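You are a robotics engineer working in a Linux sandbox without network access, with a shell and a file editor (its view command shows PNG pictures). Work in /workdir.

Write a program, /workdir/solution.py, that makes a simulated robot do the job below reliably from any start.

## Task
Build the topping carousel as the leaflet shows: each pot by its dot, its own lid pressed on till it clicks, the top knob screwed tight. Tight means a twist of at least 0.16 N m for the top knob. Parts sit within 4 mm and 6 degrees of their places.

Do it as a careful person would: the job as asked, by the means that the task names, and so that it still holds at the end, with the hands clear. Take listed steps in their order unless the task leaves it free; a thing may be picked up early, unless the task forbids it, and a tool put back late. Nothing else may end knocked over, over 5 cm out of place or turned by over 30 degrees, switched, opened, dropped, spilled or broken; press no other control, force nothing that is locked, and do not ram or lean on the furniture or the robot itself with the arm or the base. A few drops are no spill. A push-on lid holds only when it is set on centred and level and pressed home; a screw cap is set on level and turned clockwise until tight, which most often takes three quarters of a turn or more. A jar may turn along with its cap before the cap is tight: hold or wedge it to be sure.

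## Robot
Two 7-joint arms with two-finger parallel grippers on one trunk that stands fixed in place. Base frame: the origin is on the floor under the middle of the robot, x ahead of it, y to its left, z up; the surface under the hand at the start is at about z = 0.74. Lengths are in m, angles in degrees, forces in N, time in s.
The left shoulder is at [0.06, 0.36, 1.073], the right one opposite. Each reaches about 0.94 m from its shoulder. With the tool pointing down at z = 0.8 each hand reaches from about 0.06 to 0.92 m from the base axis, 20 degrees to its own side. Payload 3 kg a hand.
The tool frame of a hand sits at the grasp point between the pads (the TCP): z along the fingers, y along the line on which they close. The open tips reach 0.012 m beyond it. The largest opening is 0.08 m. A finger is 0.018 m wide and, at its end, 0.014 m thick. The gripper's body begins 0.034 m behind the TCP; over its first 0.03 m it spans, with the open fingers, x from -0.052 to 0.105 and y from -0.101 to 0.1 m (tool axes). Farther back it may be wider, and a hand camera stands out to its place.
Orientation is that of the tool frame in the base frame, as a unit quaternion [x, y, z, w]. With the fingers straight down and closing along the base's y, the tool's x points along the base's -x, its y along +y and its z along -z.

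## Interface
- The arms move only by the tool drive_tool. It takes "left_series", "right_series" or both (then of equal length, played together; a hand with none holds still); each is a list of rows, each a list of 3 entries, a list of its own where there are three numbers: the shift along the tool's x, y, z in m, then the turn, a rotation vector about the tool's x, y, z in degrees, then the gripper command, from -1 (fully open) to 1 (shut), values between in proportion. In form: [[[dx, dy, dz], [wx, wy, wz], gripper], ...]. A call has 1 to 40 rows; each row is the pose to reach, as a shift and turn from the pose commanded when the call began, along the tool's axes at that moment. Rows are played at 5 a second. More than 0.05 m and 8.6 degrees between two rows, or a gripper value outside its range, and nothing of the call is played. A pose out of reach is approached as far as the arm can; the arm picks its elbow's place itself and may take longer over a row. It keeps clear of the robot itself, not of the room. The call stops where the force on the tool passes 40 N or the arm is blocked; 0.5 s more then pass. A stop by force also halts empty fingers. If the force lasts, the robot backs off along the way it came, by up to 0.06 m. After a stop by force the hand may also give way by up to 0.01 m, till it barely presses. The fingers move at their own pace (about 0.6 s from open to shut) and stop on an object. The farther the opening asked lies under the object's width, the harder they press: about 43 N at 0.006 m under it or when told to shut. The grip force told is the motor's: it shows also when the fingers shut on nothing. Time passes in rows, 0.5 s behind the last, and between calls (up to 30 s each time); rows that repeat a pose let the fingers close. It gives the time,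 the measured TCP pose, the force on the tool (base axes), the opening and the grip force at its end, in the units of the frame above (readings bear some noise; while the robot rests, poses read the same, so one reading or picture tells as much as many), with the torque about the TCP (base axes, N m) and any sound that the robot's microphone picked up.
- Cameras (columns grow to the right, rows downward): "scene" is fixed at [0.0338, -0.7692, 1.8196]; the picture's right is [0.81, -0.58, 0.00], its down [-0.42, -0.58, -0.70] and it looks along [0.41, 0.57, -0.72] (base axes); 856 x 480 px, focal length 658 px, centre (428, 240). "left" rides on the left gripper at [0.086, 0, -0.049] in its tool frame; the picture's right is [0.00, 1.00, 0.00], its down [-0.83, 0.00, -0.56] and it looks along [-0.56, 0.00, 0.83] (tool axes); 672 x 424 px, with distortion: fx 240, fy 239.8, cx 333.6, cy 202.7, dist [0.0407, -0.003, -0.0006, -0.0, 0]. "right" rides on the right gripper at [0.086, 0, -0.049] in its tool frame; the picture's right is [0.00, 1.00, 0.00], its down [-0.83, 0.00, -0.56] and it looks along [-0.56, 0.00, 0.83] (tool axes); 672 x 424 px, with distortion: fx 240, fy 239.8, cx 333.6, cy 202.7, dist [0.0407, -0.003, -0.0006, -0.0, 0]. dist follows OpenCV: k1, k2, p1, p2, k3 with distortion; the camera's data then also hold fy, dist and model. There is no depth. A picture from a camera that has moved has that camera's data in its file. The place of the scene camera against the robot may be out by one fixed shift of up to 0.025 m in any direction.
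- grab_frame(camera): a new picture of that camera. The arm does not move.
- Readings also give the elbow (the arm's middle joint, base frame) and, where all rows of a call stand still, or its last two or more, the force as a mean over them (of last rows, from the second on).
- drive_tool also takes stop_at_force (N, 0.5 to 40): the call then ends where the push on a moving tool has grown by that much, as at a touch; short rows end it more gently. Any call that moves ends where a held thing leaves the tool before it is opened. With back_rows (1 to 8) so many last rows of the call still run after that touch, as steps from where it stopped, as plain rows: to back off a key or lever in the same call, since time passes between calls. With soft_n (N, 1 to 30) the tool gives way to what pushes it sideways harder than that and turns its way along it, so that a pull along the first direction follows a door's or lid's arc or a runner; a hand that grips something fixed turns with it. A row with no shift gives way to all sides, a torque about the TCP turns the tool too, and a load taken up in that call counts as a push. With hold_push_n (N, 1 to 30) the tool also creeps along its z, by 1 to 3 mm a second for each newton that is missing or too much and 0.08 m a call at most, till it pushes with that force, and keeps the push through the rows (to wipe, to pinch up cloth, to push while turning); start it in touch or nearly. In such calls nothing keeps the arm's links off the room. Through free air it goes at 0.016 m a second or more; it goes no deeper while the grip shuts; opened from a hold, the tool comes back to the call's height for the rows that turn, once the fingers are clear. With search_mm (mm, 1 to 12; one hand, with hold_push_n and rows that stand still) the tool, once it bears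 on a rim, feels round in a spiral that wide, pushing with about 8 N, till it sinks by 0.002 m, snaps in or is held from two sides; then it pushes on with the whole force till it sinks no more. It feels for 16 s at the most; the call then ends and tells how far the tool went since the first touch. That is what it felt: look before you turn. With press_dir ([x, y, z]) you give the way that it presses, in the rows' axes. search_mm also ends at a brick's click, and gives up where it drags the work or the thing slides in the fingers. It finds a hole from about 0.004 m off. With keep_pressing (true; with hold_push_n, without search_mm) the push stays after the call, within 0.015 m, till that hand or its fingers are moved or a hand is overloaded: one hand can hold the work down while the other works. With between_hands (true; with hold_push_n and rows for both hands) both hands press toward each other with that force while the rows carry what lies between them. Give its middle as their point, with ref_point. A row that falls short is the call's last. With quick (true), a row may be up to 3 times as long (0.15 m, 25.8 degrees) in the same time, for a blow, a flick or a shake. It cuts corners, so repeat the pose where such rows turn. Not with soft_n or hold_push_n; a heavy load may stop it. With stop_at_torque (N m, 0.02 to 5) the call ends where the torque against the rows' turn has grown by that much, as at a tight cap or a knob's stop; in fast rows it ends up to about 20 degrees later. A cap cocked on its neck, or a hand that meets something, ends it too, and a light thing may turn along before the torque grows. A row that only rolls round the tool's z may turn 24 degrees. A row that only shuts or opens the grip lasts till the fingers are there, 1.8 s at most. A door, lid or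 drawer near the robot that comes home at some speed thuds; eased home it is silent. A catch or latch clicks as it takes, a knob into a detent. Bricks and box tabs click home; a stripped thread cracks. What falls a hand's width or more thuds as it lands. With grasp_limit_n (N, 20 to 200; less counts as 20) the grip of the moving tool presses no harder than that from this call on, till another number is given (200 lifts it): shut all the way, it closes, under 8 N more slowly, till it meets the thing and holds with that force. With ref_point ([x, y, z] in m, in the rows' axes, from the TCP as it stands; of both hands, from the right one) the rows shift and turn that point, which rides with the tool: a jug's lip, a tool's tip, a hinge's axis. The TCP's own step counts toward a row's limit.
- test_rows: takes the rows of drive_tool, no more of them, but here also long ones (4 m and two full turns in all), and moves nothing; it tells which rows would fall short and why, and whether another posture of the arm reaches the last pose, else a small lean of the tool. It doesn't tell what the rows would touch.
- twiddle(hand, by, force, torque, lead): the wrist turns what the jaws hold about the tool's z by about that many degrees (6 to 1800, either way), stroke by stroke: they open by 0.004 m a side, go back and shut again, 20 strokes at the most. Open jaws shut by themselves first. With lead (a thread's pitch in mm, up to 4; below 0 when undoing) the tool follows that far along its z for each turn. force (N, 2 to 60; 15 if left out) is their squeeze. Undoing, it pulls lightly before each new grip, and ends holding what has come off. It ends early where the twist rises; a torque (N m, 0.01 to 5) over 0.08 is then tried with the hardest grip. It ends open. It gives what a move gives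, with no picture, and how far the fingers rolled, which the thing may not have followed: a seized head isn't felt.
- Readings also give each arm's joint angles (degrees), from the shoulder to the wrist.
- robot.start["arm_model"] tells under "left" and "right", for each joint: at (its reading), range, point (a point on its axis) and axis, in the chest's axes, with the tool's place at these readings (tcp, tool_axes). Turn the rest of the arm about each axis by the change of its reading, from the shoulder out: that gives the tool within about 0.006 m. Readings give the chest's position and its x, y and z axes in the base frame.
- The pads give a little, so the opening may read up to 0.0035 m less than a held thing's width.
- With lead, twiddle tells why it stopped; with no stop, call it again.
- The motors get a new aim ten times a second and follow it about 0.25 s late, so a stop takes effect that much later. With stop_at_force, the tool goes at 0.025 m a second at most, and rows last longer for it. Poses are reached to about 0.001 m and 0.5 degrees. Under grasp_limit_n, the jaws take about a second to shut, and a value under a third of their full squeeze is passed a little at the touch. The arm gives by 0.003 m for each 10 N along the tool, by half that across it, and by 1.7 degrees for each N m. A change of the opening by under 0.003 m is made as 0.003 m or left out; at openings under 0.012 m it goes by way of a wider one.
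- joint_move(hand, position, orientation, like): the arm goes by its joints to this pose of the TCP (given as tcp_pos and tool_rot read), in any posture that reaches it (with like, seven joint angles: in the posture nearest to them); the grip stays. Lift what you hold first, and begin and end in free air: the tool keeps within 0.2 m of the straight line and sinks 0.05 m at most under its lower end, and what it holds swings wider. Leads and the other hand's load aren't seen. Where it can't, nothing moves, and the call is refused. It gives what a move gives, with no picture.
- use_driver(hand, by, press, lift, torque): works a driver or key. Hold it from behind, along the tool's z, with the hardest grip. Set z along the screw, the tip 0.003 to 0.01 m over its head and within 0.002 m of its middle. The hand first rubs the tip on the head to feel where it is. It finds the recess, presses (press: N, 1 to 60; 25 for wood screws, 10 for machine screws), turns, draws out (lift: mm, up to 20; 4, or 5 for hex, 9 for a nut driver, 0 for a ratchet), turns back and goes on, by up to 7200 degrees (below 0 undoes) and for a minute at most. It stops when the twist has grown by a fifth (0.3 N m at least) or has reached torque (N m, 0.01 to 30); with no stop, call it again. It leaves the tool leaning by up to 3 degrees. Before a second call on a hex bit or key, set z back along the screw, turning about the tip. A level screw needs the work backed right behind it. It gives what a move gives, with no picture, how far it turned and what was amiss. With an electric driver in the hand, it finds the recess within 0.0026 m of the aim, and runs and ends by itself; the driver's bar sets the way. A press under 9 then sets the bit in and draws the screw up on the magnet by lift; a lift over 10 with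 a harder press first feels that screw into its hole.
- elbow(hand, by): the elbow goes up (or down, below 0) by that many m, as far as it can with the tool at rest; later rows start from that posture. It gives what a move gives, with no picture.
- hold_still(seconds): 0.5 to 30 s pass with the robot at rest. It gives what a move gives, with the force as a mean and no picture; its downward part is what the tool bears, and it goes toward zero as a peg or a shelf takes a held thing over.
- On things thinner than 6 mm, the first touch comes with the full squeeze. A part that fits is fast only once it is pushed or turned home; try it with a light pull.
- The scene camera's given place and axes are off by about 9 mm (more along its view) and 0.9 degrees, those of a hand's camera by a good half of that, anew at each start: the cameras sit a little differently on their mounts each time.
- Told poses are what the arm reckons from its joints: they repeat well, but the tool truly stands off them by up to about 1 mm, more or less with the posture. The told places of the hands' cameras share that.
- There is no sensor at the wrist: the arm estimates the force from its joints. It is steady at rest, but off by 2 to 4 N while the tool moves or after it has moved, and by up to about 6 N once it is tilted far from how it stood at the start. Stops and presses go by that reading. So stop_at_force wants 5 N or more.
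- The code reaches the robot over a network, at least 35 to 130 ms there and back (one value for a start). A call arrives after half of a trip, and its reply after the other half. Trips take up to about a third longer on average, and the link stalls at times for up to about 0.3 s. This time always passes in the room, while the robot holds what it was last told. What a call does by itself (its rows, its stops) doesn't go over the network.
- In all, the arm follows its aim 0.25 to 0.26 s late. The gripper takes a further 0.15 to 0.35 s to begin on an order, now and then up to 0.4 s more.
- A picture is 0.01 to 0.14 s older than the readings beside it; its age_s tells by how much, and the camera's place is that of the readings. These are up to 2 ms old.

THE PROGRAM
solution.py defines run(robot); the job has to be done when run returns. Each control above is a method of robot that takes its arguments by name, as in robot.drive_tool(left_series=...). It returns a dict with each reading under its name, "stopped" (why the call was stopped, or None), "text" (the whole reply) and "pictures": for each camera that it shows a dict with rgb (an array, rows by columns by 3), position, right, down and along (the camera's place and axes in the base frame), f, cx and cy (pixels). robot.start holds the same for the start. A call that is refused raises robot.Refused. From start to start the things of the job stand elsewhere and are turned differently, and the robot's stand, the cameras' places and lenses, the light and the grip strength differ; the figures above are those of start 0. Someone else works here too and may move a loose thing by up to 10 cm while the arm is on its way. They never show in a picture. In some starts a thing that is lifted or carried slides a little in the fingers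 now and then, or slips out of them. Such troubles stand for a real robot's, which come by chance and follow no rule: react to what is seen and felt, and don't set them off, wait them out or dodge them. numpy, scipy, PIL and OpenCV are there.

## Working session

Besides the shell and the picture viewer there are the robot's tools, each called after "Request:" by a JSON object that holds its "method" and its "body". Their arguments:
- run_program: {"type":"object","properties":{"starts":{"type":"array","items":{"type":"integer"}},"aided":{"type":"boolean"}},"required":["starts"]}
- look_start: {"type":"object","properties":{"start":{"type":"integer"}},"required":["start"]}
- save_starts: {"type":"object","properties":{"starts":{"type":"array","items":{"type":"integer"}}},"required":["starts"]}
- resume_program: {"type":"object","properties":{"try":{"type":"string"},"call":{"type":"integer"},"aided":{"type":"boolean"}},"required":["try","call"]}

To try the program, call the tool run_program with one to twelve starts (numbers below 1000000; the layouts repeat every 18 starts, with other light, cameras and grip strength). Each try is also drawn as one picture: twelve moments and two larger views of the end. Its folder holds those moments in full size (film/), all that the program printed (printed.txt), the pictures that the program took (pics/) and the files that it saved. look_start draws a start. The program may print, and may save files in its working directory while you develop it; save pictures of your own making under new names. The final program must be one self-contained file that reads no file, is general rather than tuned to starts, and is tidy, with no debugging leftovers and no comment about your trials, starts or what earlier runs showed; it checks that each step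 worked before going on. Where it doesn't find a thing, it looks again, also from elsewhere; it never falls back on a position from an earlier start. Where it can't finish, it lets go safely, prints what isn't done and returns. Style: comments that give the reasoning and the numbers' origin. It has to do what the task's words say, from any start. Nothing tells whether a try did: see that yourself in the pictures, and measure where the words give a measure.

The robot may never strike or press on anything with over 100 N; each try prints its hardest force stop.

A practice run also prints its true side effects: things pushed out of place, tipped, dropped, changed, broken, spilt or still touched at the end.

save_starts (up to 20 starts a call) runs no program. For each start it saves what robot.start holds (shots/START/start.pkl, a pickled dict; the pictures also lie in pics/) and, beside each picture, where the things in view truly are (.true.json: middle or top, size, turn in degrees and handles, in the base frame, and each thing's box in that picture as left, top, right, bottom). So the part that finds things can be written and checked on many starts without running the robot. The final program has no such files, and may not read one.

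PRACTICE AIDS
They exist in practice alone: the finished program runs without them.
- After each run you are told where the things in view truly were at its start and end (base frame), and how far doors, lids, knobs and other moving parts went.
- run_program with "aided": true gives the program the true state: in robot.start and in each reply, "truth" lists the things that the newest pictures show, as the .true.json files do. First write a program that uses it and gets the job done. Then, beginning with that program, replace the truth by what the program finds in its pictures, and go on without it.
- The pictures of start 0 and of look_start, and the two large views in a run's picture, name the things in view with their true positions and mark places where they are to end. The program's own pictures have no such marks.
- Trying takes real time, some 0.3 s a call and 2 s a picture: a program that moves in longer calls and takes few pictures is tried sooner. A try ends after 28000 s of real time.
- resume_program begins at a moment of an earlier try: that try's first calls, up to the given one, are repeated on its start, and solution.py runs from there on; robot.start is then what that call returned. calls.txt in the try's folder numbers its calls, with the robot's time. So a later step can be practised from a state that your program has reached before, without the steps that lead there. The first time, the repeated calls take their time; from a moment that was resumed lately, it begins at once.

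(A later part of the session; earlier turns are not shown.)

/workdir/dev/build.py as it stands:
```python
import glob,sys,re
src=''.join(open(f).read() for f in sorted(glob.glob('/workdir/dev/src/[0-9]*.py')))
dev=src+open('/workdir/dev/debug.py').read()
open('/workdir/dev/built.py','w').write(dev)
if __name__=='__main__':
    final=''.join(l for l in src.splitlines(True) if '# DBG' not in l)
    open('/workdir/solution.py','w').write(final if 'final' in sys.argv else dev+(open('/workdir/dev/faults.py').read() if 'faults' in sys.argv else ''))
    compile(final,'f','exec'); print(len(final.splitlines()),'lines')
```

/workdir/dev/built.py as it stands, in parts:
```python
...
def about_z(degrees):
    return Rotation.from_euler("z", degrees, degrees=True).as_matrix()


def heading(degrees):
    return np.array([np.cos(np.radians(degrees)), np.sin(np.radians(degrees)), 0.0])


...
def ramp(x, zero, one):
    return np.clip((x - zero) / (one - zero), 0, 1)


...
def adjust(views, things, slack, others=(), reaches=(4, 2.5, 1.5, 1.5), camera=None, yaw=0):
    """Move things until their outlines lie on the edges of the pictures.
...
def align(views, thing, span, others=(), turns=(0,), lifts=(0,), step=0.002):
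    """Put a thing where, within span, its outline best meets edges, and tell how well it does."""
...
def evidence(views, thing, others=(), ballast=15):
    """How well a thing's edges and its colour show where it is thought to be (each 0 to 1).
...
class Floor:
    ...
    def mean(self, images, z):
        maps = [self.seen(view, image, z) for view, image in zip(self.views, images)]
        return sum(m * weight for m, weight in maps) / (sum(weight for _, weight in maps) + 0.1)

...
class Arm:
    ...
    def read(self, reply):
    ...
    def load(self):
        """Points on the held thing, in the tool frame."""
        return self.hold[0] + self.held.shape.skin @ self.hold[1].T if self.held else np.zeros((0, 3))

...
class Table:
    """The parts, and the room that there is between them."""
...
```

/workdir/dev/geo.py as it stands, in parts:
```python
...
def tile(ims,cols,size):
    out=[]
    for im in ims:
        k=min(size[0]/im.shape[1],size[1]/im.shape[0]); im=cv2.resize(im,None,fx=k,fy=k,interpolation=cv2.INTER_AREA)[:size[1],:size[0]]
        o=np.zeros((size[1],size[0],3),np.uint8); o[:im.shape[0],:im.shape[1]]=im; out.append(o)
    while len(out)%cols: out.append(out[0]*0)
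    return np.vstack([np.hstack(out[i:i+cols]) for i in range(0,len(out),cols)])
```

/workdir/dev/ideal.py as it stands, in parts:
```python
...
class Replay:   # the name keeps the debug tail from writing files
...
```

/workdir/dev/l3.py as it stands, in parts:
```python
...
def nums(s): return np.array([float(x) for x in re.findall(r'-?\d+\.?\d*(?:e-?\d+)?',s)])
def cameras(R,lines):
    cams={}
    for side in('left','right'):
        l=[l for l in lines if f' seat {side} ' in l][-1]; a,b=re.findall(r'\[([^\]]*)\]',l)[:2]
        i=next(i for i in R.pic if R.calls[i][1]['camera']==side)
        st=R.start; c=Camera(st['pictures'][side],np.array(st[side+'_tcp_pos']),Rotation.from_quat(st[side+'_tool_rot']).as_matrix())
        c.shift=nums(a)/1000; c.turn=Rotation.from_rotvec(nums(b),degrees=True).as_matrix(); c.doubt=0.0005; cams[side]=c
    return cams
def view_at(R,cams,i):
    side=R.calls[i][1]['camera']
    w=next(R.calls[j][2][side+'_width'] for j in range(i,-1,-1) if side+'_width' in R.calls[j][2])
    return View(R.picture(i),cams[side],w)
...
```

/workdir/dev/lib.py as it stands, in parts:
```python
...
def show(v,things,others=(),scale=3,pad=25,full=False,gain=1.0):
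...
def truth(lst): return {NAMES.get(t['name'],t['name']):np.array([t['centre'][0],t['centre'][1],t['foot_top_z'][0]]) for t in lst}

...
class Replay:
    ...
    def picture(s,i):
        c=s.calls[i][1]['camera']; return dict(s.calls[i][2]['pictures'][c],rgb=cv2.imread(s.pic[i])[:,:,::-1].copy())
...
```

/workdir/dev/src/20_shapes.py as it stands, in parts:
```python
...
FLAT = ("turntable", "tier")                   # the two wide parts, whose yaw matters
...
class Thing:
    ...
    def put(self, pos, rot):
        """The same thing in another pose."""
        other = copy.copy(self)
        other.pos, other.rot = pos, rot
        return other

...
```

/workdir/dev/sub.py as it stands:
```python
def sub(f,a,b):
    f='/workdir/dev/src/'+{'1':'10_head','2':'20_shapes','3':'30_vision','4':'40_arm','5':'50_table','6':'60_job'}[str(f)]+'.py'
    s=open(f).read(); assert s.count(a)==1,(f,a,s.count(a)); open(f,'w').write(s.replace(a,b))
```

```bash
cd /workdir/runs; t(){ grep -B$2 -A$3 -m${4:-9} "TROUBLE" $1/notes.txt | grep -v "trial\|route\|dots" | sed 's/ j \[[^]]*\]//' | cut -c1-215; }; echo 19; t 028_start19 16 22; echo 24;  t 028_start24 18 5
```

```text
19
172  375.3     mv l goal [0.6016 0.3446 0.8271] -30/15 err [ 0.2  0.8 -1.3] F [ 1.7 -1.8  0.7] w 0.0705  
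173  376.7     mv l goal [0.6016 0.3447 0.9019] -30/15 err [-0.5 -0.1 -1.1] F [ 1.7 -1.2  0.4] w 0.0705  
174  376.7 confirm turntable [0.679  0.3014 0.776 ] [-0.4 -0.4 -0. ] yaw 90.6 tilt 0.0 e 0.64 c 0.90
174  376.7 confirm purple lid [0.6046 0.3426 0.8117] [ 0.5 -1.3 -0.9] yaw 9.0 tilt 1.8 e 0.56 c 0.88
174  376.7 SEATED purple lid [ 0.5 -1.3 -0.9] tilt 1.8 turn 0.0
174  376.7 ===== orange lid 
174  376.7 grip orange lid (2.45, 'left', -90.0, 0.0, 0.0, -90.0)
175  381.3     mv l goal [ 0.5619 -0.0763  0.835 ] -90/0 err [ 0.3  0.  -0.9] F [ 0.1 -1.4  1.1] w 0.0705  
176  381.3 confirm orange lid [ 0.5613 -0.0765  0.7432] [-0.6 -0.2 -0.8] yaw 0.0 tilt 0.0 e 0.74 c 0.75
176  381.3 face orange lid eye 0.84 match 0.09
177  384.5     mv l goal [ 0.5613 -0.0765  0.781 ] -90/0 err [-0.5  0.2 -0.9] F [ 1.  -2.  -0.2] w 0.0705 stop_at_f=7 
178  384.5 confirm orange lid [ 0.5619 -0.077   0.7431] [ 0.6 -0.5 -0.9] yaw 0.0 tilt 0.0 e 0.70 c 0.55
179  386.4     mv l goal [ 0.5619 -0.077   0.76  ] -90/0 err [-0.1 -0.3 -0.8] F [ 1.5 -2.   0.9] w 0.0705 stop_at_f=7 
180  387.6     mv l goal [ 0.5619 -0.077   0.7599] -90/0 err [ 0.1 -1.2  1.2] F [ 0.7 -1.7 -0.5] w 0.0543  stopped in row 1 (left hand): the force on the tool passed its limit at 40 N (the readings are from after th
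180  387.6 TROUBLE orange lid stopped in row 1 (left hand): the force on the tool passed its limit at 40 N (the readings are from after the stop); the commanded pose is now the measured one
181  388.8     mv l goal [ 0.562  -0.0782  0.7611] -90/0 err [-0.1  0.   0.1] F [ 0.7 -1.8 -0.1] w 0.0705  
182  391.2     mv l goal [ 0.562  -0.0782  0.96  ] -90/0 err [-1.4 -0.4  0.4] F [ 1.1 -2.3 -0.3] w 0.0705  
182  391.2 ===== orange lid 
182  391.2 grip orange lid (3.45, 'left', -90.0, 0.0, 0.0, -90.0)
183  393.9     mv l goal [ 0.5619 -0.077   0.835 ] -90/0 err [ 0.2  0.1 -0.7] F [ 1.2 -1.5  0.4] w 0.0705  
184  393.9 confirm orange lid [ 0.5629 -0.0752  0.7427] [ 1.   1.8 -1.3] yaw 0.0 tilt 0.0 e 0.75 c 0.78
184  393.9 face orange lid eye 0.84 match 0.10
185  397.1     mv l goal [ 0.5629 -0.0752  0.781 ] -90/0 err [-0.2 -0.4 -0. ] F [ 1.8 -2.4  0.1] w 0.0705 stop_at_f=7 
186  397.1 confirm orange lid [ 0.5632 -0.0753  0.7431] [ 0.3 -0.1 -0.9] yaw 0.0 tilt 0.0 e 0.72 c 0.56
187  399.0     mv l goal [ 0.5632 -0.0753  0.76  ] -90/0 err [ 0.2  0.1 -0.6] F [ 1.2 -2.1  1.6] w 0.0705 stop_at_f=7 
188  400.8     mv l goal [ 0.5632 -0.0753  0.7599] -90/0 err [ 0.2 -0.1  0.6] F [ 0.4 -2.8  3.9] w 0.0543  
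189  408.8     mv l goal [0.678  0.3879 0.875 ] -90/0 err [ 0.1 -0.1 -0.9] F [ 1.  -0.2  0. ] w 0.0543  
190  408.8 in hand orange lid [-0.7 -0.2  1.3] lean 1.6 e 0.50
190  408.8 confirm turntable [0.6795 0.3014 0.776 ] [ 0.5  0.1 -0. ] yaw 90.7 tilt 0.0 e 0.57 c 0.86
190  408.8 confirm orange pot [0.6792 0.3875 0.7802] [ 0.8 -0.5 -0.3] yaw -128.8 tilt 0.0 e 0.61 c 0.87
191  411.0     mv l goal [0.6793 0.3867 0.8464] -90/0 err [-0.   0.3 -0.5] F [ 1.  -2.2  0.8] w 0.0543 stop_at_f=7 
192  414.8     mv l goal [0.6793 0.3867 0.8237] -90/0 err [0.8 0.4 6.1] F [ 0.5 -3.1  3. ] w 0.0543 stop_at_f=6 stopped in row 16 (left hand): touch
193  419.1     mv l goal [0.6793 0.3867 0.8117] -90/0 err [ 1.9  0.5 13.8] F [ 0.5 -3.   3.4] w 0.0543 stop_at_f=22 heard: snap|stopped in row 18 (left hand): touch
194  421.3     mv l goal [0.6793 0.3867 0.8255] -90/0 err [ 1.8  0.3 -0. ] F [ 0.3 -3.5  0.8] w 0.0703  
24
160  352.4     mv r goal [ 0.6031 -0.2498  0.831 ] 50/0 err [-0.5  0.   0.4] F [ 1.5 -0.3  0.6] w 0.0703  
161  352.4 confirm yellow lid [ 0.6043 -0.25    0.7382] [ 1.2 -0.2 -1.8] yaw 0.0 tilt 0.0 e 0.71 c 0.86
161  352.4 face yellow lid eye 0.84 match 0.03
162  355.6     mv r goal [ 0.6043 -0.25    0.777 ] 50/0 err [-0.8  0.3 -0.4] F [ 0.4 -0.1  0.7] w 0.0703 stop_at_f=7 
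163  355.6 confirm yellow lid [ 0.6038 -0.2505  0.7392] [-0.5 -0.5 -0.8] yaw 0.0 tilt 0.0 e 0.64 c 0.88
164  357.7     mv r goal [ 0.6038 -0.2505  0.756 ] 50/0 err [-0.5  0.2 -0.3] F [1.1 0.3 2.8] w 0.0703 stop_at_f=7 
165  359.5     mv r goal [ 0.6037 -0.2505  0.756 ] 50/0 err [-0.4  0.2 -0.2] F [1.1 0.2 2.7] w 0.055  
166  367.7     mv r goal [0.5936 0.2281 0.8743] 40/0 err [-1.1  0.1 -0.6] F [-0.1  0.4  1. ] w 0.055  
167  367.7 in hand yellow lid [-0.5  0.5  0.2] lean 1.8 e 0.57
167  367.7 confirm turntable [0.6667 0.2745 0.776 ] [-0.7  0.4 -0. ] yaw 91.1 tilt 0.0 e 0.54 c 0.84
167  367.7 confirm yellow pot [0.594  0.2309 0.7798] [ 1.1  2.1 -0.7] yaw -0.0 tilt 0.0 e 0.66 c 0.91
168  370.0     mv r goal [0.5946 0.2308 0.8464] 40/-0 err [-0.6  0.1 -1.4] F [0.4 1.6 2. ] w 0.055 stop_at_f=7 
169  373.4     mv r goal [0.5945 0.2308 0.8237] 40/-0 err [-0.2  0.   6.4] F [1.  0.3 3.6] w 0.055 stop_at_f=6 stopped in row 14 (right hand): touch
170  377.2     mv r goal [0.5945 0.2308 0.8117] 40/-0 err [-0.9  0.9 17.5] F [-1.7 -0.2  6. ] w 0.055 stop_at_f=22 stopped in row 16 (right hand): touch
171  379.6     mv r goal [0.5945 0.2308 0.8117] 40/-0 err [-0.8  0.9 17.8] F [-1.1 -1.2  4.5] w 0.055 stop_at_f=12 stopped in row 9 (right hand): touch
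171  379.6 TROUBLE yellow lid it did not click
172  380.9     mv r goal [0.5945 0.2308 0.8734] 40/-0 err [-0.5 -0.1 -1.9] F [-0.3  0.  -0.6] w 0.055  
173  389.3     mv r goal [ 0.6034 -0.2502  0.7698] 50/-0 err [-0.8 -0.  -1.7] F [0.  0.4 2. ] w 0.055  
174  392.4     mv r goal [ 0.6034 -0.2502  0.7538] 50/0 err [-0.4  0.5  2.2] F [-0.3 -0.3  0.8] w 0.055 stop_at_f=6 stopped in row 11 (right hand): touch
175  394.0     mv r goal [ 0.6034 -0.2502  0.756 ] 50/0 err [-0.4  0.5 -0. ] F [-0.1 -0.4  0.4] w 0.0709  
--
382 1224.6 confirm green bottle [0.6634 0.2206 0.878 ] [-0.6 -0.5 -0.4] yaw 9.7 tilt 2.8 e 0.50 c 0.91
382 1224.6 SEATED green bottle [-0.6 -0.5 -0.4] tilt 2.8 turn 0.0
382 1224.6 ===== red bottle 
382 1224.6 grip red bottle (0.0, 'left', -90.0, 0.0, 0.0, -90.0)
383 1230.9     mv l goal [ 0.63   -0.1379  0.901 ] -90/0 err [ 0.8 -0.8 -0.2] F [-0.3  1.5 -2.4] w 0.0362  
384 1230.9 confirm red bottle [ 0.6313 -0.1383  0.7441] [ 1.3 -0.4  0.1] yaw 0.0 tilt 0.0 e 0.64 c 0.80
385 1233.7     mv l goal [ 0.6313 -0.1383  0.856 ] -90/-0 err [ 1.1 -0.3 -0. ] F [ 0.7  0.3 -2.3] w 0.0362 stop_at_f=7 
386 1233.7 confirm red bottle [ 0.6315 -0.1387  0.7439] [ 0.2 -0.4 -0.2] yaw 0.0 tilt 0.0 e 0.60 c 0.74
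387 1236.1     mv l goal [ 0.6315 -0.1387  0.826 ] -90/-0 err [ 0.7 -0.2 -0.1] F [ 0.6  0.  -1.2] w 0.0362 stop_at_f=7 
388 1238.0     mv l goal [ 0.6316 -0.1387  0.826 ] -90/-0 err [ 0.6 -0.3  0. ] F [ 0.5  0.  -1.1] w 0.0204  
389 1246.0     mv l goal [0.6731 0.3284 1.0064] -90/0 err [-0.1  0.1 -1.1] F [ 0.6  0.8 -2.2] w 0.0204  
390 1246.0 in hand red bottle [ 0.4 -0.1 -0.1] lean -0.9 e 0.55
390 1246.0 confirm turntable [0.668  0.2756 0.776 ] [-0.6  0.2 -0. ] yaw 85.4 tilt 0.0 e 0.38 c 0.90
390 1246.0 confirm tier [0.6671 0.2737 0.8758] [-0.7 -1.5  0.4] yaw 85.6 tilt 0.0 e 0.38 c 0.00
390 1246.0 TROUBLE red bottle the tier is not in its place
391 1247.3     mv l goal [0.6731 0.3284 1.0075] -90/0 err [-0.1  0.3 -0.1] F [ 0.7  1.9 -2.9] w 0.0204  
392 1255.5     mv l goal [ 0.6322 -0.1387  0.8402] -90/0 err [ 0.3  0.1 -0.2] F [ 0.1  1.  -3.4] w 0.0204  
393 1258.3     mv l goal [ 0.6322 -0.1387  0.8242] -90/0 err [ 0.3 -0.3  2.2] F [0.5 0.6 1.8] w 0.0204 stop_at_f=6 
394 1260.4     mv l goal [ 0.6322 -0.1388  0.8245] -90/0 err [ 0.3 -0.1  1.9] F [ 1.5  0.  -1.6] w 0.0364  
```

```bash
cd /workdir/runs; grep -h -B2 "stop_at_f=12" 0[12]*/notes.txt | sed 's/ j \[[^]]*\]//' | cut -c1-190; echo; grep -h "stop_at_f=22" 02[1-8]*/notes.txt | grep -c snap;  t(){ grep -B$2 -A$3 -m${4:-9} "TROUBLE" $1/notes.txt | grep -v "trial\|route\|dots" | sed 's/ j \[[^]]*\]//' | cut -c1-185; }; echo 26; t 028_start26 7 1; echo 25; t 028_start25 34 1
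```

```text
307  591.1     mv l goal [0.6794 0.3699 0.8295] -30/-15 err [1.7 0.3 9. ] F [-1.5 -0.1  1.6] w 0.0551 stop_at_f=6 stopped in row 14 (left hand): touch
308  594.8     mv l goal [0.6794 0.3699 0.8175] -30/-15 err [ 1.5 -0.4 18.2] F [ 0.1 -1.2  2. ] w 0.0551 stop_at_f=22 stopped in row 15 (left hand): touch
309  596.9     mv l goal [0.6794 0.3699 0.8175] -30/-15 err [ 1.1 -0.2 18. ] F [-1.2  0.5  1.2] w 0.0551 stop_at_f=12 stopped in row 7 (left hand): touch
--
332  636.4     mv l goal [0.6788 0.3684 0.8305] -10/-19 err [1.3 0.1 7.3] F [-1.5  0.4  2.2] w 0.0551 stop_at_f=6 stopped in row 15 (left hand): touch
333  639.9     mv l goal [0.6788 0.3684 0.8185] -10/-19 err [ 1.5 -0.6 17.2] F [-0.8 -0.4  2. ] w 0.0551 stop_at_f=22 stopped in row 14 (left hand): touch
334  642.0     mv l goal [0.6788 0.3684 0.8185] -10/-19 err [ 1.8  0.2 17.1] F [-1.8  0.4  1.7] w 0.0551 stop_at_f=12 stopped in row 8 (left hand): touch
--
194  444.9     mv l goal [0.6615 0.2663 0.8233] -100/0 err [ 1.4 -0.5  8.9] F [1.1 0.2 1.3] w 0.0552 stop_at_f=6 stopped in row 11 (left hand): touch
195  448.6     mv l goal [0.6615 0.2663 0.8113] -100/0 err [ 2.3 -0.3 20. ] F [2.3 0.1 4.3] w 0.0552 stop_at_f=22 stopped in row 16 (left hand): touch
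196  451.1     mv l goal [0.6615 0.2663 0.8113] -100/0 err [ 1.8  0.6 19.8] F [ 1.4 -1.5  2.1] w 0.0552 stop_at_f=12 stopped in row 10 (left hand): touch
--
169  373.4     mv r goal [0.5945 0.2308 0.8237] 40/-0 err [-0.2  0.   6.4] F [1.  0.3 3.6] w 0.055 stop_at_f=6 stopped in row 14 (right hand): touch
170  377.2     mv r goal [0.5945 0.2308 0.8117] 40/-0 err [-0.9  0.9 17.5] F [-1.7 -0.2  6. ] w 0.055 stop_at_f=22 stopped in row 16 (right hand): touch
171  379.6     mv r goal [0.5945 0.2308 0.8117] 40/-0 err [-0.8  0.9 17.8] F [-1.1 -1.2  4.5] w 0.055 stop_at_f=12 stopped in row 9 (right hand): touch
--
223  540.3     mv l goal [0.6052 0.3349 0.8304] 100/-13 err [0.7 0.5 6.8] F [-0.2  1.8  2. ] w 0.0547 stop_at_f=6 stopped in row 15 (left hand): touch
224  544.1     mv l goal [0.6052 0.3349 0.8184] 100/-13 err [ 0.8  0.1 16.5] F [0.  3.3 4.1] w 0.0546 stop_at_f=22 stopped in row 16 (left hand): touch
225  546.4     mv l goal [0.6052 0.3349 0.8184] 100/-13 err [ 0.6 -1.2 16.4] F [0.1 2.6 3.2] w 0.0546 stop_at_f=12 stopped in row 9 (left hand): touch
--
294  707.8     mv l goal [0.7581 0.3477 0.8276] -160/0 err [0.1 0.1 2.3] F [-0.3  0.6  4.4] w 0.0547 stop_at_f=6 
295  711.0     mv l goal [0.7581 0.3477 0.8155] -160/0 err [ 2.4  0.  11.4] F [-4.2  0.2 19.5] w 0.0547 stop_at_f=22 
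296  714.1     mv l goal [0.7605 0.3477 0.8156] -160/0 err [ 0.8 -0.3  9. ] F [-1.8  0.5  4.3] w 0.0547 stop_at_f=12 heard: snap|stopped in row 12 (left hand): touch

160
26
163  360.5 grip purple lid (2.41, 'left', -40.0, 15.0, 0.0, -30.0)
164  365.2     mv l goal [ 0.7334 -0.0764  0.8369] -40/15 err [-0.4 -0.3  0.5] F [0.2 0.  1.3] w 0.0711  
165  365.2 confirm purple lid [ 0.7365 -0.077   0.7406] [ 3.1 -0.6 -3.4] yaw -0.0 tilt 0.0 e 0.52 c 0.88
165  365.2 face purple lid eye 0.78 match 0.00
166  368.6     mv l goal [ 0.7365 -0.077   0.781 ] -40/15 err [-0.8 -0.   0.7] F [0.4 0.8 1.4] w 0.0711 stop_at_f=7 
167  368.6 confirm purple lid [ 0.7361 -0.0763  0.7423] [-0.4  0.7 -1.7] yaw -0.0 tilt 0.0 e 0.18 c 0.12
167  368.6 TROUBLE purple lid something has been moved
168  370.4     mv l goal [ 0.7363 -0.077   0.7811] -40/15 err [-0.6 -0.   0.6] F [0.4 0.9 1.3] w 0.08  
--
180  409.2 straighten right [-34.4, -42.2, -0.5, 145.2, -0.5, 76.9, -14.9]
181  414.8     mv l goal [ 0.7337 -0.0754  0.8369] -50/15 err [ 0.6  0.4 -0.1] F [-0.5  0.4  1. ] w 0.07  
182  414.8 confirm purple lid [ 0.7366 -0.0773  0.7405] [ 2.9 -1.9 -3.5] yaw 0.0 tilt 0.0 e 0.55 c 0.88
182  414.8 face purple lid eye 0.78 match 0.00
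183  418.2     mv l goal [ 0.7366 -0.0773  0.781 ] -50/15 err [0.2 0.5 0.5] F [-1.1 -0.3  0.9] w 0.07 stop_at_f=7 
184  418.2 confirm purple lid [ 0.7371 -0.0775  0.7406] [ 0.6 -0.3 -3.4] yaw 0.0 tilt 0.0 e 0.35 c 0.21
184  418.2 TROUBLE purple lid something has been moved
185  419.8     mv l goal [ 0.7366 -0.0772  0.7811] -50/15 err [0.2 0.4 0.4] F [-1.  -0.3  0.8] w 0.08  
--
196  457.9 straighten right [-34.4, -42.1, -0.7, 145.1, -0.4, 77.0, -14.7]
197  463.3     mv l goal [ 0.7336 -0.0753  0.8369] 40/15 err [ 0.3 -0.3  0.2] F [-0.5  0.4  0.4] w 0.07  
198  463.3 confirm purple lid [ 0.7365 -0.0756  0.7409] [ 2.9 -0.3 -3.1] yaw 0.0 tilt 0.0 e 0.51 c 0.88
198  463.3 face purple lid eye 0.78 match -0.01
199  466.7     mv l goal [ 0.7365 -0.0756  0.781 ] 40/15 err [-0.1 -0.1 -0. ] F [-1.6 -0.2  0.2] w 0.07 stop_at_f=7 
200  466.7 confirm purple lid [ 0.7358 -0.0755  0.7407] [-0.7  0.1 -3.3] yaw 0.0 tilt 0.0 e 0.32 c 0.20
200  466.7 TROUBLE purple lid something has been moved
201  468.5     mv l goal [ 0.7365 -0.0756  0.781 ] 40/15 err [-0.1  0.  -0.1] F [-1.5 -0.1  0.2] w 0.08  
--
221  534.5 confirm turntable [0.6811 0.3018 0.776 ] [ 2.3  1.2 -0. ] yaw 94.8 tilt 0.0 e 0.46 c 0.91
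221  534.5 confirm purple pot [0.6054 0.3359 0.78  ] [ 1.1 -0.6 -0.5] yaw 5.3 tilt 0.0 e 0.38 c 0.66
222  536.6     mv l goal [0.6053 0.3349 0.8531] 100/-13 err [-0.5 -0.  -0.4] F [-1.   1.2  0.7] w 0.0547 stop_at_f=7 
223  540.3     mv l goal [0.6052 0.3349 0.8304] 100/-13 err [0.7 0.5 6.8] F [-0.2  1.8  2. ] w 0.0547 stop_at_f=6 stopped in row 15 (left hand): touch
224  544.1     mv l goal [0.6052 0.3349 0.8184] 100/-13 err [ 0.8  0.1 16.5] F [0.  3.3 4.1] w 0.0546 stop_at_f=22 stopped in row 16 (left hand): touch
225  546.4     mv l goal [0.6052 0.3349 0.8184] 100/-13 err [ 0.6 -1.2 16.4] F [0.1 2.6 3.2] w 0.0546 stop_at_f=12 stopped in row 9 (left hand): touch
225  546.4 TROUBLE purple lid it did not click
226  547.7     mv l goal [0.6052 0.3349 0.8801] 100/-13 err [-0.  -2.  -1.5] F [-0.6  1.2  1.3] w 0.0546  
--
305  729.8     mv l goal [ 0.6539 -0.0764  0.7599] -160/-0 err [ 0.5 -0.1 -0.5] F [-0.4  0.6  0.2] w 0.0547  
306  735.5     mv l goal [0.7611 0.2593 0.8739] -160/0 err [ 0.7  0.3 -0.9] F [0.1 1.3 0. ] w 0.0547  
307  735.5 in hand white lid [ 0.5  0.5 -2.8] lean 1.5 e 0.46
307  735.5 confirm turntable [0.6862 0.3002 0.776 ] [ 0.2 -2.4  0. ] yaw 91.0 tilt 0.0 e 0.31 c 0.83
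307  735.5 confirm white pot [0.7561 0.2599 0.7801] [-5.   2.3 -0.4] yaw -1.3 tilt 0.0 e 0.36 c 0.26
307  735.5 TROUBLE white lid the white pot is not in its place
308  736.8     mv l goal [0.7612 0.2594 0.8775] -160/-0 err [ 0.7  0.1 -1.1] F [1.  1.2 0.5] w 0.0547  
25
218  517.5     mv l goal [0.379 0.078 0.756] -160/-0 err [0.6 0.1 0.2] F [ 0.4 -0.2  1.8] w 0.0541  
219  524.3     mv l goal [0.6758 0.3734 0.8747] -160/0 err [0.9 0.1 1.2] F [-0.7 -1.4 -0.1] w 0.0541  
220  524.3 in hand green lid [-0.3 -0.2 -0.2] lean 0.6 e 0.44
220  524.3 confirm turntable [0.5985 0.3324 0.776 ] [ 0.  -0.1 -0. ] yaw 87.8 tilt 0.0 e 0.48 c 0.58
220  524.3 confirm green pot [0.6755 0.3724 0.7801] [ 0.3 -0.7 -0.4] yaw -0.9 tilt 0.0 e 0.54 c 0.92
221  526.5     mv l goal [0.676  0.3723 0.8475] -160/-0 err [ 0.6 -0.   0.9] F [-1.1  0.5  1. ] w 0.0541 stop_at_f=7 
222  529.5     mv l goal [0.6761 0.3723 0.8248] -160/-0 err [ 0.7  0.3 12.4] F [-1.4 -1.1  0.9] w 0.0541 stop_at_f=6 stopped in row 11 (left hand): touch
223  530.6     mv l goal [0.6761 0.3723 0.8422] -160/-0 err [ 0.3  0.2 -0.2] F [-0.5  0.9 -0.8] w 0.0541  
224  531.6     mv l goal [0.6775 0.3729 0.8435] -160/-0 err [ 0.3 -0.5 -0.8] F [-0.4  0.   0.4] w 0.0541  
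225  533.7     mv l goal [0.6775 0.3728 0.8248] -160/-0 err [ 0.1 -0.2 13.4] F [-0.6 -0.4  2.5] w 0.0541 stop_at_f=6 stopped in row 7 (left hand): touch
226  534.7     mv l goal [0.6775 0.3728 0.8432] -160/-0 err [ 0.3 -0.3 -0.5] F [ 0.4 -0.8  0.4] w 0.0541  
227  536.0     mv l goal [0.6745 0.3718 0.8435] -160/-0 err [ 0.3 -0.4 -0.6] F [ 1.  -0.2  0.9] w 0.0541  
228  538.2     mv l goal [0.6745 0.3717 0.8248] -160/-0 err [ 1.3  0.1 11.7] F [-0.8 -0.3  1.5] w 0.0541 stop_at_f=6 stopped in row 8 (left hand): touch
229  539.2     mv l goal [0.6745 0.3717 0.8415] -160/-0 err [0.4 0.5 0.1] F [-0.2 -1.1 -0.5] w 0.0541  
230  540.3     mv l goal [0.6765 0.3708 0.8435] -160/-0 err [ 0.4 -0.5  0.5] F [-0.7  0.6  0.4] w 0.0541  
231  542.5     mv l goal [0.6766 0.3707 0.8248] -160/-0 err [ 0.3  0.8 12.4] F [-0.2 -0.2  0.5] w 0.0541 stop_at_f=6 stopped in row 8 (left hand): touch
232  543.6     mv l goal [0.6766 0.3707 0.8422] -160/-0 err [ 0.9 -0.2 -0.1] F [-0.9 -0.4 -0.4] w 0.0541  
233  544.8     mv l goal [0.6754 0.3738 0.8435] -160/-0 err [ 0.4 -0.6  0. ] F [-0.6 -1.3  0.3] w 0.0541  
234  546.9     mv l goal [0.6755 0.3737 0.8248] -160/-0 err [ 0.3 -0.4 12.3] F [-0.2 -0.1  2.1] w 0.0541 stop_at_f=6 stopped in row 7 (left hand): touch
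235  548.0     mv l goal [0.6755 0.3737 0.8421] -160/-0 err [-0.2 -0.4  0.7] F [-0.3 -0.4 -0.8] w 0.0541  
236  549.2     mv l goal [0.679  0.3734 0.8435] -160/-0 err [0.4 0.1 0.6] F [-0.8  0.1  1. ] w 0.0541  
237  551.3     mv l goal [0.679  0.3734 0.8248] -160/-0 err [ 1.2 -0.3 15.1] F [-1.1 -0.3  2.9] w 0.0541 stop_at_f=6 stopped in row 7 (left hand): touch
238  552.4     mv l goal [0.679  0.3734 0.8449] -160/-0 err [ 0.2 -0.1 -1. ] F [ 0.8  0.2 -0.6] w 0.0541  
239  553.5     mv l goal [0.6786 0.371  0.8435] -160/-0 err [-0.  -0.  -0.8] F [0.1 0.6 0.4] w 0.0541  
240  555.2     mv l goal [0.6786 0.371  0.8248] -160/-0 err [ 0.4 -0.1 15.1] F [-0.5 -0.3  2.4] w 0.0541 stop_at_f=6 stopped in row 5 (left hand): touch
241  556.3     mv l goal [0.6786 0.371  0.8449] -160/-0 err [ 0.4  0.2 -0.2] F [-0.1  0.6 -0.5] w 0.0541  
242  557.5     mv l goal [0.6772 0.375  0.8435] -160/-0 err [ 0.1  0.4 -0.8] F [ 0.2 -0.9  0.4] w 0.0541  
243  559.4     mv l goal [0.6772 0.375  0.8248] -160/-0 err [ 1.   0.6 14.9] F [-1.  -0.3  2.6] w 0.0541 stop_at_f=6 stopped in row 6 (left hand): touch
244  560.5     mv l goal [0.6772 0.375  0.8447] -160/-0 err [-0.6  0.2 -1. ] F [-0.2 -0.3  0. ] w 0.0541  
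245  561.8     mv l goal [0.673  0.3712 0.8435] -160/-0 err [-0.3  0.1 -0.5] F [ 0.4  0.2 -0.7] w 0.0541  
246  563.6     mv l goal [0.6729 0.3712 0.8248] -160/-0 err [ 0.6  0.2 14. ] F [-0.7  0.1  3. ] w 0.0541 stop_at_f=6 stopped in row 6 (left hand): touch
247  564.7     mv l goal [0.6729 0.3712 0.8438] -160/-0 err [ 0.3 -0.  -1.2] F [-0.2 -0.3 -0.1] w 0.0541  
247  564.7 TROUBLE green lid it did not go into its seat
248  566.0     mv l goal [0.673  0.3712 0.8755] -160/-0 err [ 0.3  0.1 -0.6] F [-1.  -1.   0.4] w 0.0541  
```

```bash
cd /workdir/dev; cat > l5.py <<'E'
from l3 import *
def fits(run,calls):
    d='/workdir/runs/'+run; R=Replay(d); lines=open(d+'/notes.txt').read().splitlines(); cams=cameras(R,lines); out=[]
    for l in lines:
        m=re.match(r' *(\d+) +\S+ confirm (.*?) \[([^\]]*)\].* yaw (\S+) tilt (\S+) e (\S+) c (\S+)',l)
        if m and (int(m[1]),m[2]) in calls:
            t=Table()[m[2]]; t.pos=nums(m[3]); t.rot=about_z(float(m[4])); out.append((l,view_at(R,cams,int(m[1])-1),t))
    return out
if __name__=='__main__':
    ims=[]
    for run,calls in (('028_start26',[(165,'purple lid'),(167,'purple lid'),(184,'purple lid'),(307,'white pot')]),('028_start24',[(390,'tier')]),('024_start12',[(c,'ring') for c in range(38,44)])):
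        for l,v,t in fits(run,calls):
            print(l); ims.append(show(v,[t],scale=2,pad=30))
    cv2.imwrite('m.png',tile(ims,4,(480,380)))
E
python3 l5.py
```

```text
165  365.2 confirm purple lid [ 0.7365 -0.077   0.7406] [ 3.1 -0.6 -3.4] yaw -0.0 tilt 0.0 e 0.52 c 0.88
167  368.6 confirm purple lid [ 0.7361 -0.0763  0.7423] [-0.4  0.7 -1.7] yaw -0.0 tilt 0.0 e 0.18 c 0.12
184  418.2 confirm purple lid [ 0.7371 -0.0775  0.7406] [ 0.6 -0.3 -3.4] yaw 0.0 tilt 0.0 e 0.35 c 0.21
307  735.5 confirm white pot [0.7561 0.2599 0.7801] [-5.   2.3 -0.4] yaw -1.3 tilt 0.0 e 0.36 c 0.26
390 1246.0 confirm tier [0.6671 0.2737 0.8758] [-0.7 -1.5  0.4] yaw 85.6 tilt 0.0 e 0.38 c 0.00
 38   87.2 confirm ring [0.7666 0.5979 0.7433] [ 0.9  0.  -0.7] yaw -0.0 tilt 0.0 e 0.45 c 0.46
 40   90.6 confirm ring [0.7668 0.5981 0.7432] [ 0.2  0.2 -0.8] yaw -0.0 tilt 0.0 e 0.32 c 0.20
```

View /workdir/dev/m.png

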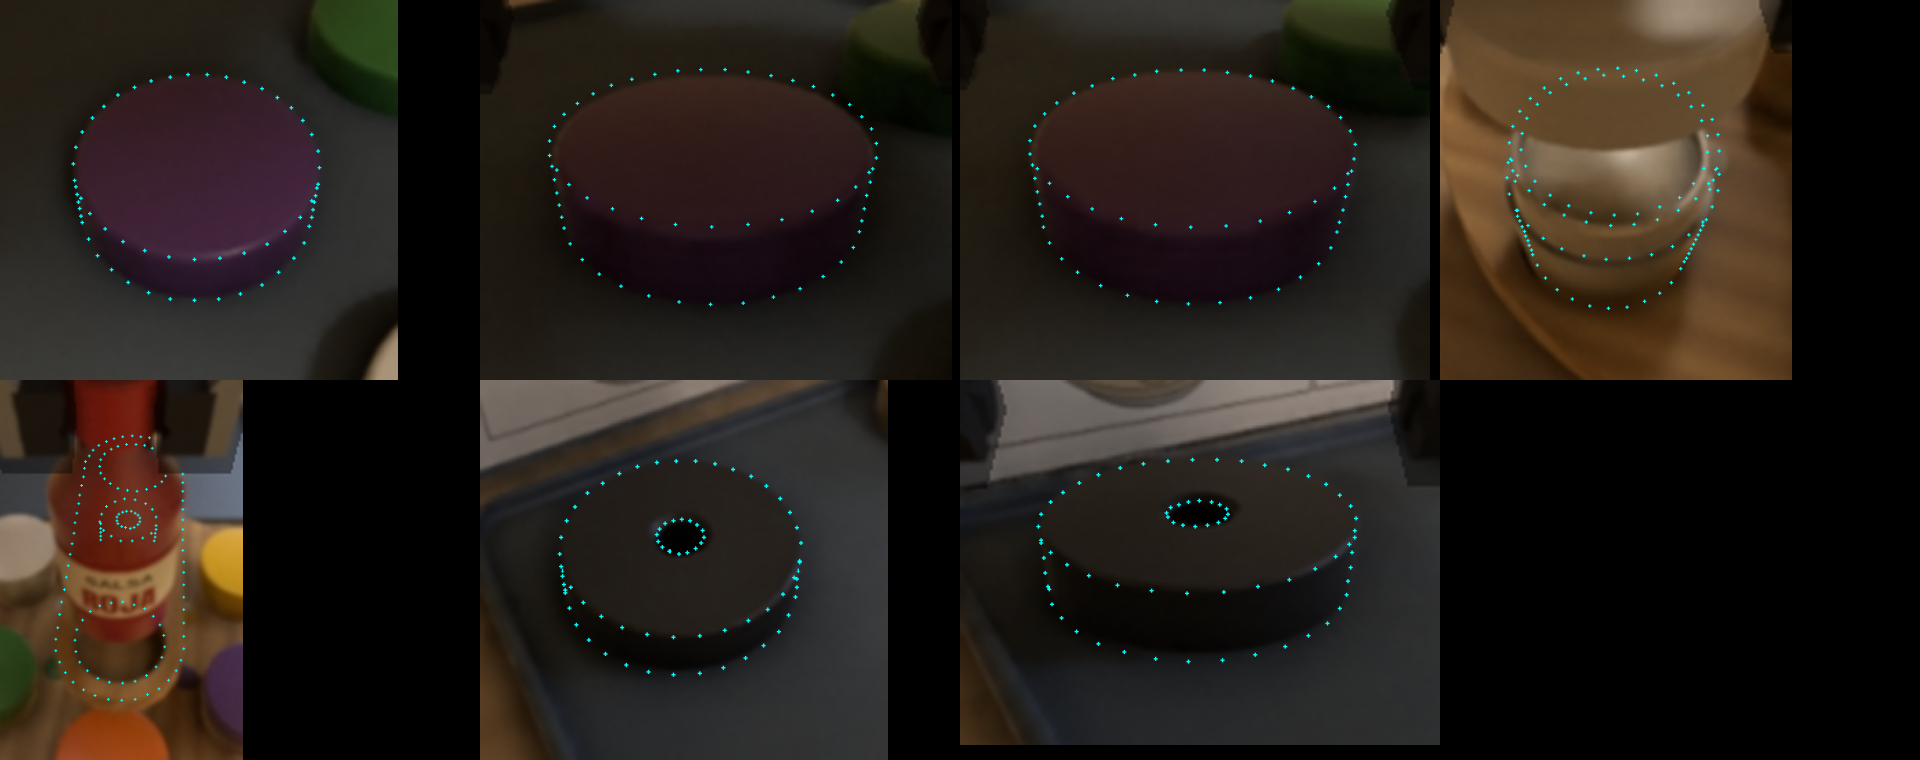

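```bash
cd /workdir/dev; cat > n1.py <<'E'
from lib import *
bins=[0,15,30,50,80,120,180,250]
print(bins)
for d in sorted(glob.glob('/workdir/runs/02[178]_*')):
    R=Replay(d)
    for side in('left','right'):
        idx=[i for i in R.pic if R.calls[i][1]['camera']==side][3:40:4]
        G,B=[],[]
        for i in idx:
            im=cv2.GaussianBlur(R.picture(i)['rgb'].astype(np.float32),(0,0),0.7); soft=cv2.GaussianBlur(im,(0,0),0.7)
            hp=soft-cv2.GaussianBlur(soft,(0,0),3)
            gx,gy=(cv2.Sobel(hp,cv2.CV_32F,*o,scale=0.125) for o in((1,0),(0,1)))
            G.append(np.sqrt((gx*gx+gy*gy).sum(2)).ravel()[::7]); B.append(soft.mean(2).ravel()[::7])
        G,B=np.concatenate(G),np.concatenate(B)
        print(os.path.basename(d),side[0],'med %3.0f'%np.median(B),np.round([np.percentile(G[(B>=a)&(B<b)],30) if ((B>=a)&(B<b)).sum()>50 else np.nan for a,b in zip(bins,bins[1:])],2))
E
python3 n1.py
```

```text
[0, 15, 30, 50, 80, 120, 180, 250]
021_start0 l med  99 [2.05 1.47 1.35 0.93 1.08 1.03 1.14]
021_start0 r med 102 [ nan 1.38 1.47 0.66 0.67 0.76 0.92]
021_start1 l med 106 [1.44 0.66 0.62 0.52 0.57 0.54 0.63]
021_start1 r med 114 [ nan 1.24 1.75 1.22 1.19 1.29 1.45]
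021_start13 l med  95 [1.26 0.98 0.98 0.76 0.85 0.8  0.91]
021_start13 r med 125 [ nan 0.56 1.06 0.57 0.54 0.69 0.88]
021_start3 l med  95 [1.57 1.1  0.75 0.61 0.67 0.63 1.26]
021_start3 r med  93 [1.6  1.18 1.08 0.6  0.67 0.85 1.08]
021_start7 l med  93 [1.35 1.   0.8  0.53 0.6  0.63 0.89]
021_start7 r med  90 [1.8  1.29 0.91 0.83 0.8  0.89 1.36]
021_start8 l med  85 [0.76 1.06 0.56 0.6  0.63 0.63 1.32]
021_start8 r med 102 [1.22 1.23 1.41 0.92 0.95 0.91 0.85]
027_start18 l med  82 [1.19 1.05 0.91 0.95 0.92 0.96 1.11]
027_start18 r med  77 [1.53 1.12 0.98 0.85 0.91 0.98 1.39]
027_start19 l med 109 [2.35 1.01 0.79 0.6  0.66 0.72 0.63]
027_start19 r med 134 [0.7  0.63 0.7  0.62 0.78 0.75 0.77]
027_start20 l med  90 [0.96 0.73 0.44 0.43 0.46 0.49 0.55]
027_start20 r med  76 [1.43 1.03 0.7  0.59 0.67 0.81 1.49]
027_start21 l med 117 [2.97 1.37 1.49 0.93 0.97 0.99 1.19]
027_start21 r med 109 [2.05 1.38 1.34 0.97 1.02 1.07 1.11]
027_start22 l med 113 [1.04 0.94 1.04 0.5  0.43 0.48 0.48]
027_start22 r med  79 [0.72 0.65 0.37 0.34 0.43 0.55 0.65]
027_start23 l med 104 [2.37 0.99 0.76 0.38 0.47 0.56 0.76]
027_start23 r med 121 [ nan 1.56 1.43 0.94 1.12 1.21 1.15]
028_start19 l med 111 [2.52 1.02 0.85 0.61 0.66 0.73 0.6 ]
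028_start19 r med 129 [ nan 0.71 0.9  0.6  0.79 0.72 1.12]
028_start24 l med  82 [0.65 0.64 0.48 0.48 0.5  0.48 0.9 ]
028_start24 r med  88 [1.35 0.86 0.8  0.59 0.63 0.73 0.8 ]
028_start25 l med  85 [1.62 1.24 0.78 0.59 0.64 0.67 0.8 ]
028_start25 r med 103 [2.28 1.67 1.12 0.77 0.79 0.87 0.87]
028_start26 l med  79 [0.47 0.66 0.42 0.4  0.41 0.43 0.8 ]
028_start26 r med 102 [ nan 0.54 0.81 0.43 0.47 0.53 1.37]
028_start27 l med  92 [2.5  1.61 1.51 1.23 1.25 1.26 1.43]
028_start27 r med 109 [ nan 1.   0.82 0.47 0.44 0.47 0.63]
028_start28 l med  89 [1.78 0.69 0.68 0.45 0.49 0.55 0.68]
028_start28 r med 110 [0.6  0.82 0.82 0.52 0.53 0.48 0.88]
```

```bash
cd /workdir/dev; cat > b2.py <<'E'
"""Bench of the looks before a grip: evidence where the part is, and where it is not."""
from l3 import *
def cases(d):
    R=Replay(d); lines=open(d+'/notes.txt').read().splitlines(); cams=cameras(R,lines); cur=None; n=0
    for k,l in enumerate(lines):
        if ' grip ' in l or '=====' in l: n=0
        m=re.match(r' *(\d+) +\S+ confirm (.*?) \[([^\]]*)\] \[([^\]]*)\] yaw (\S+) tilt (\S+) e (\S+) c (\S+)',l)
        if m and float(m[6])<0.5 and nums(m[3])[2]<0.75 and m[2]!='foot' and ' mv ' in lines[k-1]:
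            nxt=next((x for x in lines[k+1:k+4] if ' mv ' in x or 'TROUBLE' in x),'')
            if 'stop_at_f=7' in nxt or 'been moved' in nxt:
                second='stop_at_f=7' in lines[k-1]
                t=Table()[m[2]]; t.pos=nums(m[3])-nums(m[4])/1000; t.rot=about_z(float(m[5])); i=int(m[1])-1
                tr=truth(R.calls[i][2].get('truth') or []).get(m[2])
                yield os.path.basename(d),int(m[1]),second,view_at(R,cams,i),t,tr
def fit(v,t,span):
    t=t.put(t.pos.copy(),t.rot); align([v],t,span,(),step=0.0015); adjust([v],[t],(0.004,0.004,0.0015,0,0,5*(t.kind in FLAT)))
    return t,evidence([v],t)
if __name__=='__main__':
    rng=np.random.default_rng(0); out=[]
    for d in sorted(glob.glob('/workdir/runs/02[378]_*')+glob.glob('/workdir/runs/024_start1[25]')):
        for run,call,second,v,t,tr in cases(d):
            span=0.004 if second else 0.012
            f,ev=fit(v,t,span)
            neg=[fit(v,t.put(t.pos+r*heading(rng.uniform(0,360)),t.rot),span)[1] for r in (0.02,0.045)]
            out.append((run,call,t.name,second,ev,neg,(f.pos-tr)*1000 if tr is not None else np.full(3,np.nan)))
    pickle.dump(out,open(sys.argv[1],'wb'))
E
cat > b2s.py <<'E'
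import pickle,sys,numpy as np
np.set_printoptions(precision=2,suppress=True,linewidth=170)
for f in sys.argv[1:]:
    out=pickle.load(open(f,'rb')); print(f,len(out))
    for second in(False,True):
        o=[x for x in out if x[3]==second and not np.hypot(*x[6][:2])>8]
        e=np.array([x[4] for x in o]); n=np.array([y for x in o for y in x[5]]); err=np.array([x[6] for x in o])
        ok=lambda a:a[:,0]>np.where(a[:,1]>0.3,0.22,0.4)
        print(' second' if second else ' first ',len(o),'pos e pct0,1,3,10,50',np.percentile(e[:,0],[0,1,3,10,50]),'neg pct50,90,97,99,100',np.percentile(n[:,0],[50,90,97,99,100]),'miss',(~ok(e)).sum(),'false',ok(n).sum(),'of',len(n))
        print('    err xy rms',np.sqrt(np.nanmean(err[:,:2]**2)).round(2),'max',np.nanmax(np.hypot(*err[:,:2].T)).round(1),'z',np.nanmean(err[:,2]).round(2),np.nanstd(err[:,2]).round(2))
        for x in sorted(o,key=lambda x:x[4][0])[:7]: print('      ',x[0],x[1],x[2],np.array(x[4]),x[6].round(1))
E
time python3 b2.py /tmp/b_old.pkl; python3 b2s.py /tmp/b_old.pkl
```

```text
/tmp/b_old.pkl 790
 first  394 pos e pct0,1,3,10,50 [0.29 0.38 0.43 0.5  0.67] neg pct50,90,97,99,100 [0.15 0.46 0.7  0.77 0.86] miss 0 false 294 of 788
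    err xy rms 0.72 max 3.6 z -0.67 0.87
       028_start26 214 purple lid [0.29 0.73] [nan nan nan]
       024_start15 39 ring [0.3  0.37] [-0.5 -0.1 -0. ]
       028_start24 39 ring [0.3 0.6] [-0.2 -0.2 -0.8]
       023_start6 38 ring [0.33 0.7 ] [-0.1 -0.8 -0.7]
       028_start24 212 purple lid [0.38 0.84] [nan nan nan]
       028_start26 415 green bottle [0.39 0.34] [ 2.   0.  -0.7]
       024_start12 77 ring [0.4  0.69] [-0.2  0.2 -0.5]
 second 392 pos e pct0,1,3,10,50 [0.02 0.23 0.32 0.42 0.62] neg pct50,90,97,99,100 [0.04 0.12 0.16 0.21 0.51] miss 14 false 5 of 784
    err xy rms 0.83 max 4.9 z -0.45 0.86
       024_start12 203 yellow lid [0.02 0.12] [nan nan nan]
       024_start15 310 purple lid [0.03 0.  ] [nan nan nan]
       027_start19 151 yellow lid [0.06 0.  ] [nan nan nan]
       028_start26 200 purple lid [0.16 0.  ] [nan nan nan]
       028_start24 41 ring [0.23 0.64] [ 0.8  0.4 -0.6]
       027_start18 41 ring [0.27 0.13] [-0.   0.9 -0.8]
       028_start25 202 green lid [0.3  0.88] [-2.7  2.1  4.2]
real	0m53.576s
user	0m50.294s
sys	0m3.447s
```

```bash
cd /workdir/dev; cat > /tmp/e4.py <<'E'
from sub import sub
sub(3,'''        # The grain of these cameras makes slopes of about 2 grey levels a pixel.
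        return offset, normal, ramp(here[best], 2, 7) * (merit[best] > 0)
''','''        return offset, normal, ramp(here[best] / faint_slope(colours.mean((1, 2))), 0.4, 1.4) * (merit[best] > 0)
''')
sub(3,'''            self.tensor = tensor / ((gx * gx + gy * gy).sum(2) + 5 ** 2)[..., None]
''','''            self.tensor = tensor / ((gx * gx + gy * gy).sum(2) + faint_slope(soft.mean(2)) ** 2)[..., None]
''')
sub(3,'''class Camera:
''','''def faint_slope(brightness):
    """The slope, in grey levels a pixel, of an edge that counts by half. The cameras' grain
    makes about 1 and the wood's figure up to 3 in full light; in shadow, all edges are fainter."""
    return np.clip(1 + 0.04 * brightness, 2, 5)


class Camera:
''')
E
PYTHONPATH=. python3 /tmp/e4.py; python3 build.py; python3 b2.py /tmp/b_new.pkl; python3 b2s.py /tmp/b_new.pkl
```

```text
1839 lines
/tmp/b_new.pkl 790
 first  394 pos e pct0,1,3,10,50 [0.43 0.52 0.54 0.59 0.71] neg pct50,90,97,99,100 [0.17 0.51 0.72 0.79 0.89] miss 0 false 325 of 788
    err xy rms 0.72 max 3.6 z -0.67 0.88
       028_start26 214 purple lid [0.43 0.72] [nan nan nan]
       028_start25 200 green lid [0.51 0.88] [-1.2  0.8  3. ]
       027_start20 304 knob [0.51 0.9 ] [nan nan nan]
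       027_start21 323 knob [0.51 0.9 ] [nan nan nan]
       023_start2 399 red bottle [0.52 0.73] [-0.1 -0.8  0.3]
       023_start0 338 knob [0.52 0.8 ] [nan nan nan]
       024_start15 39 ring [0.52 0.37] [-0.5 -0.2 -0. ]
 second 392 pos e pct0,1,3,10,50 [0.01 0.33 0.44 0.54 0.67] neg pct50,90,97,99,100 [0.05 0.14 0.2  0.25 0.56] miss 4 false 14 of 784
    err xy rms 0.84 max 4.8 z -0.45 0.84
       024_start12 203 yellow lid [0.01 0.12] [nan nan nan]
       027_start19 151 yellow lid [0.06 0.  ] [nan nan nan]
       024_start15 310 purple lid [0.07 0.  ] [nan nan nan]
       028_start26 200 purple lid [0.27 0.  ] [nan nan nan]
       028_start25 202 green lid [0.33 0.88] [-2.7  2.2  4.3]
       028_start26 244 purple lid [0.34 0.85] [nan nan nan]
       028_start26 288 green lid [0.39 0.88] [ 3.5 -0.4  0.4]
```

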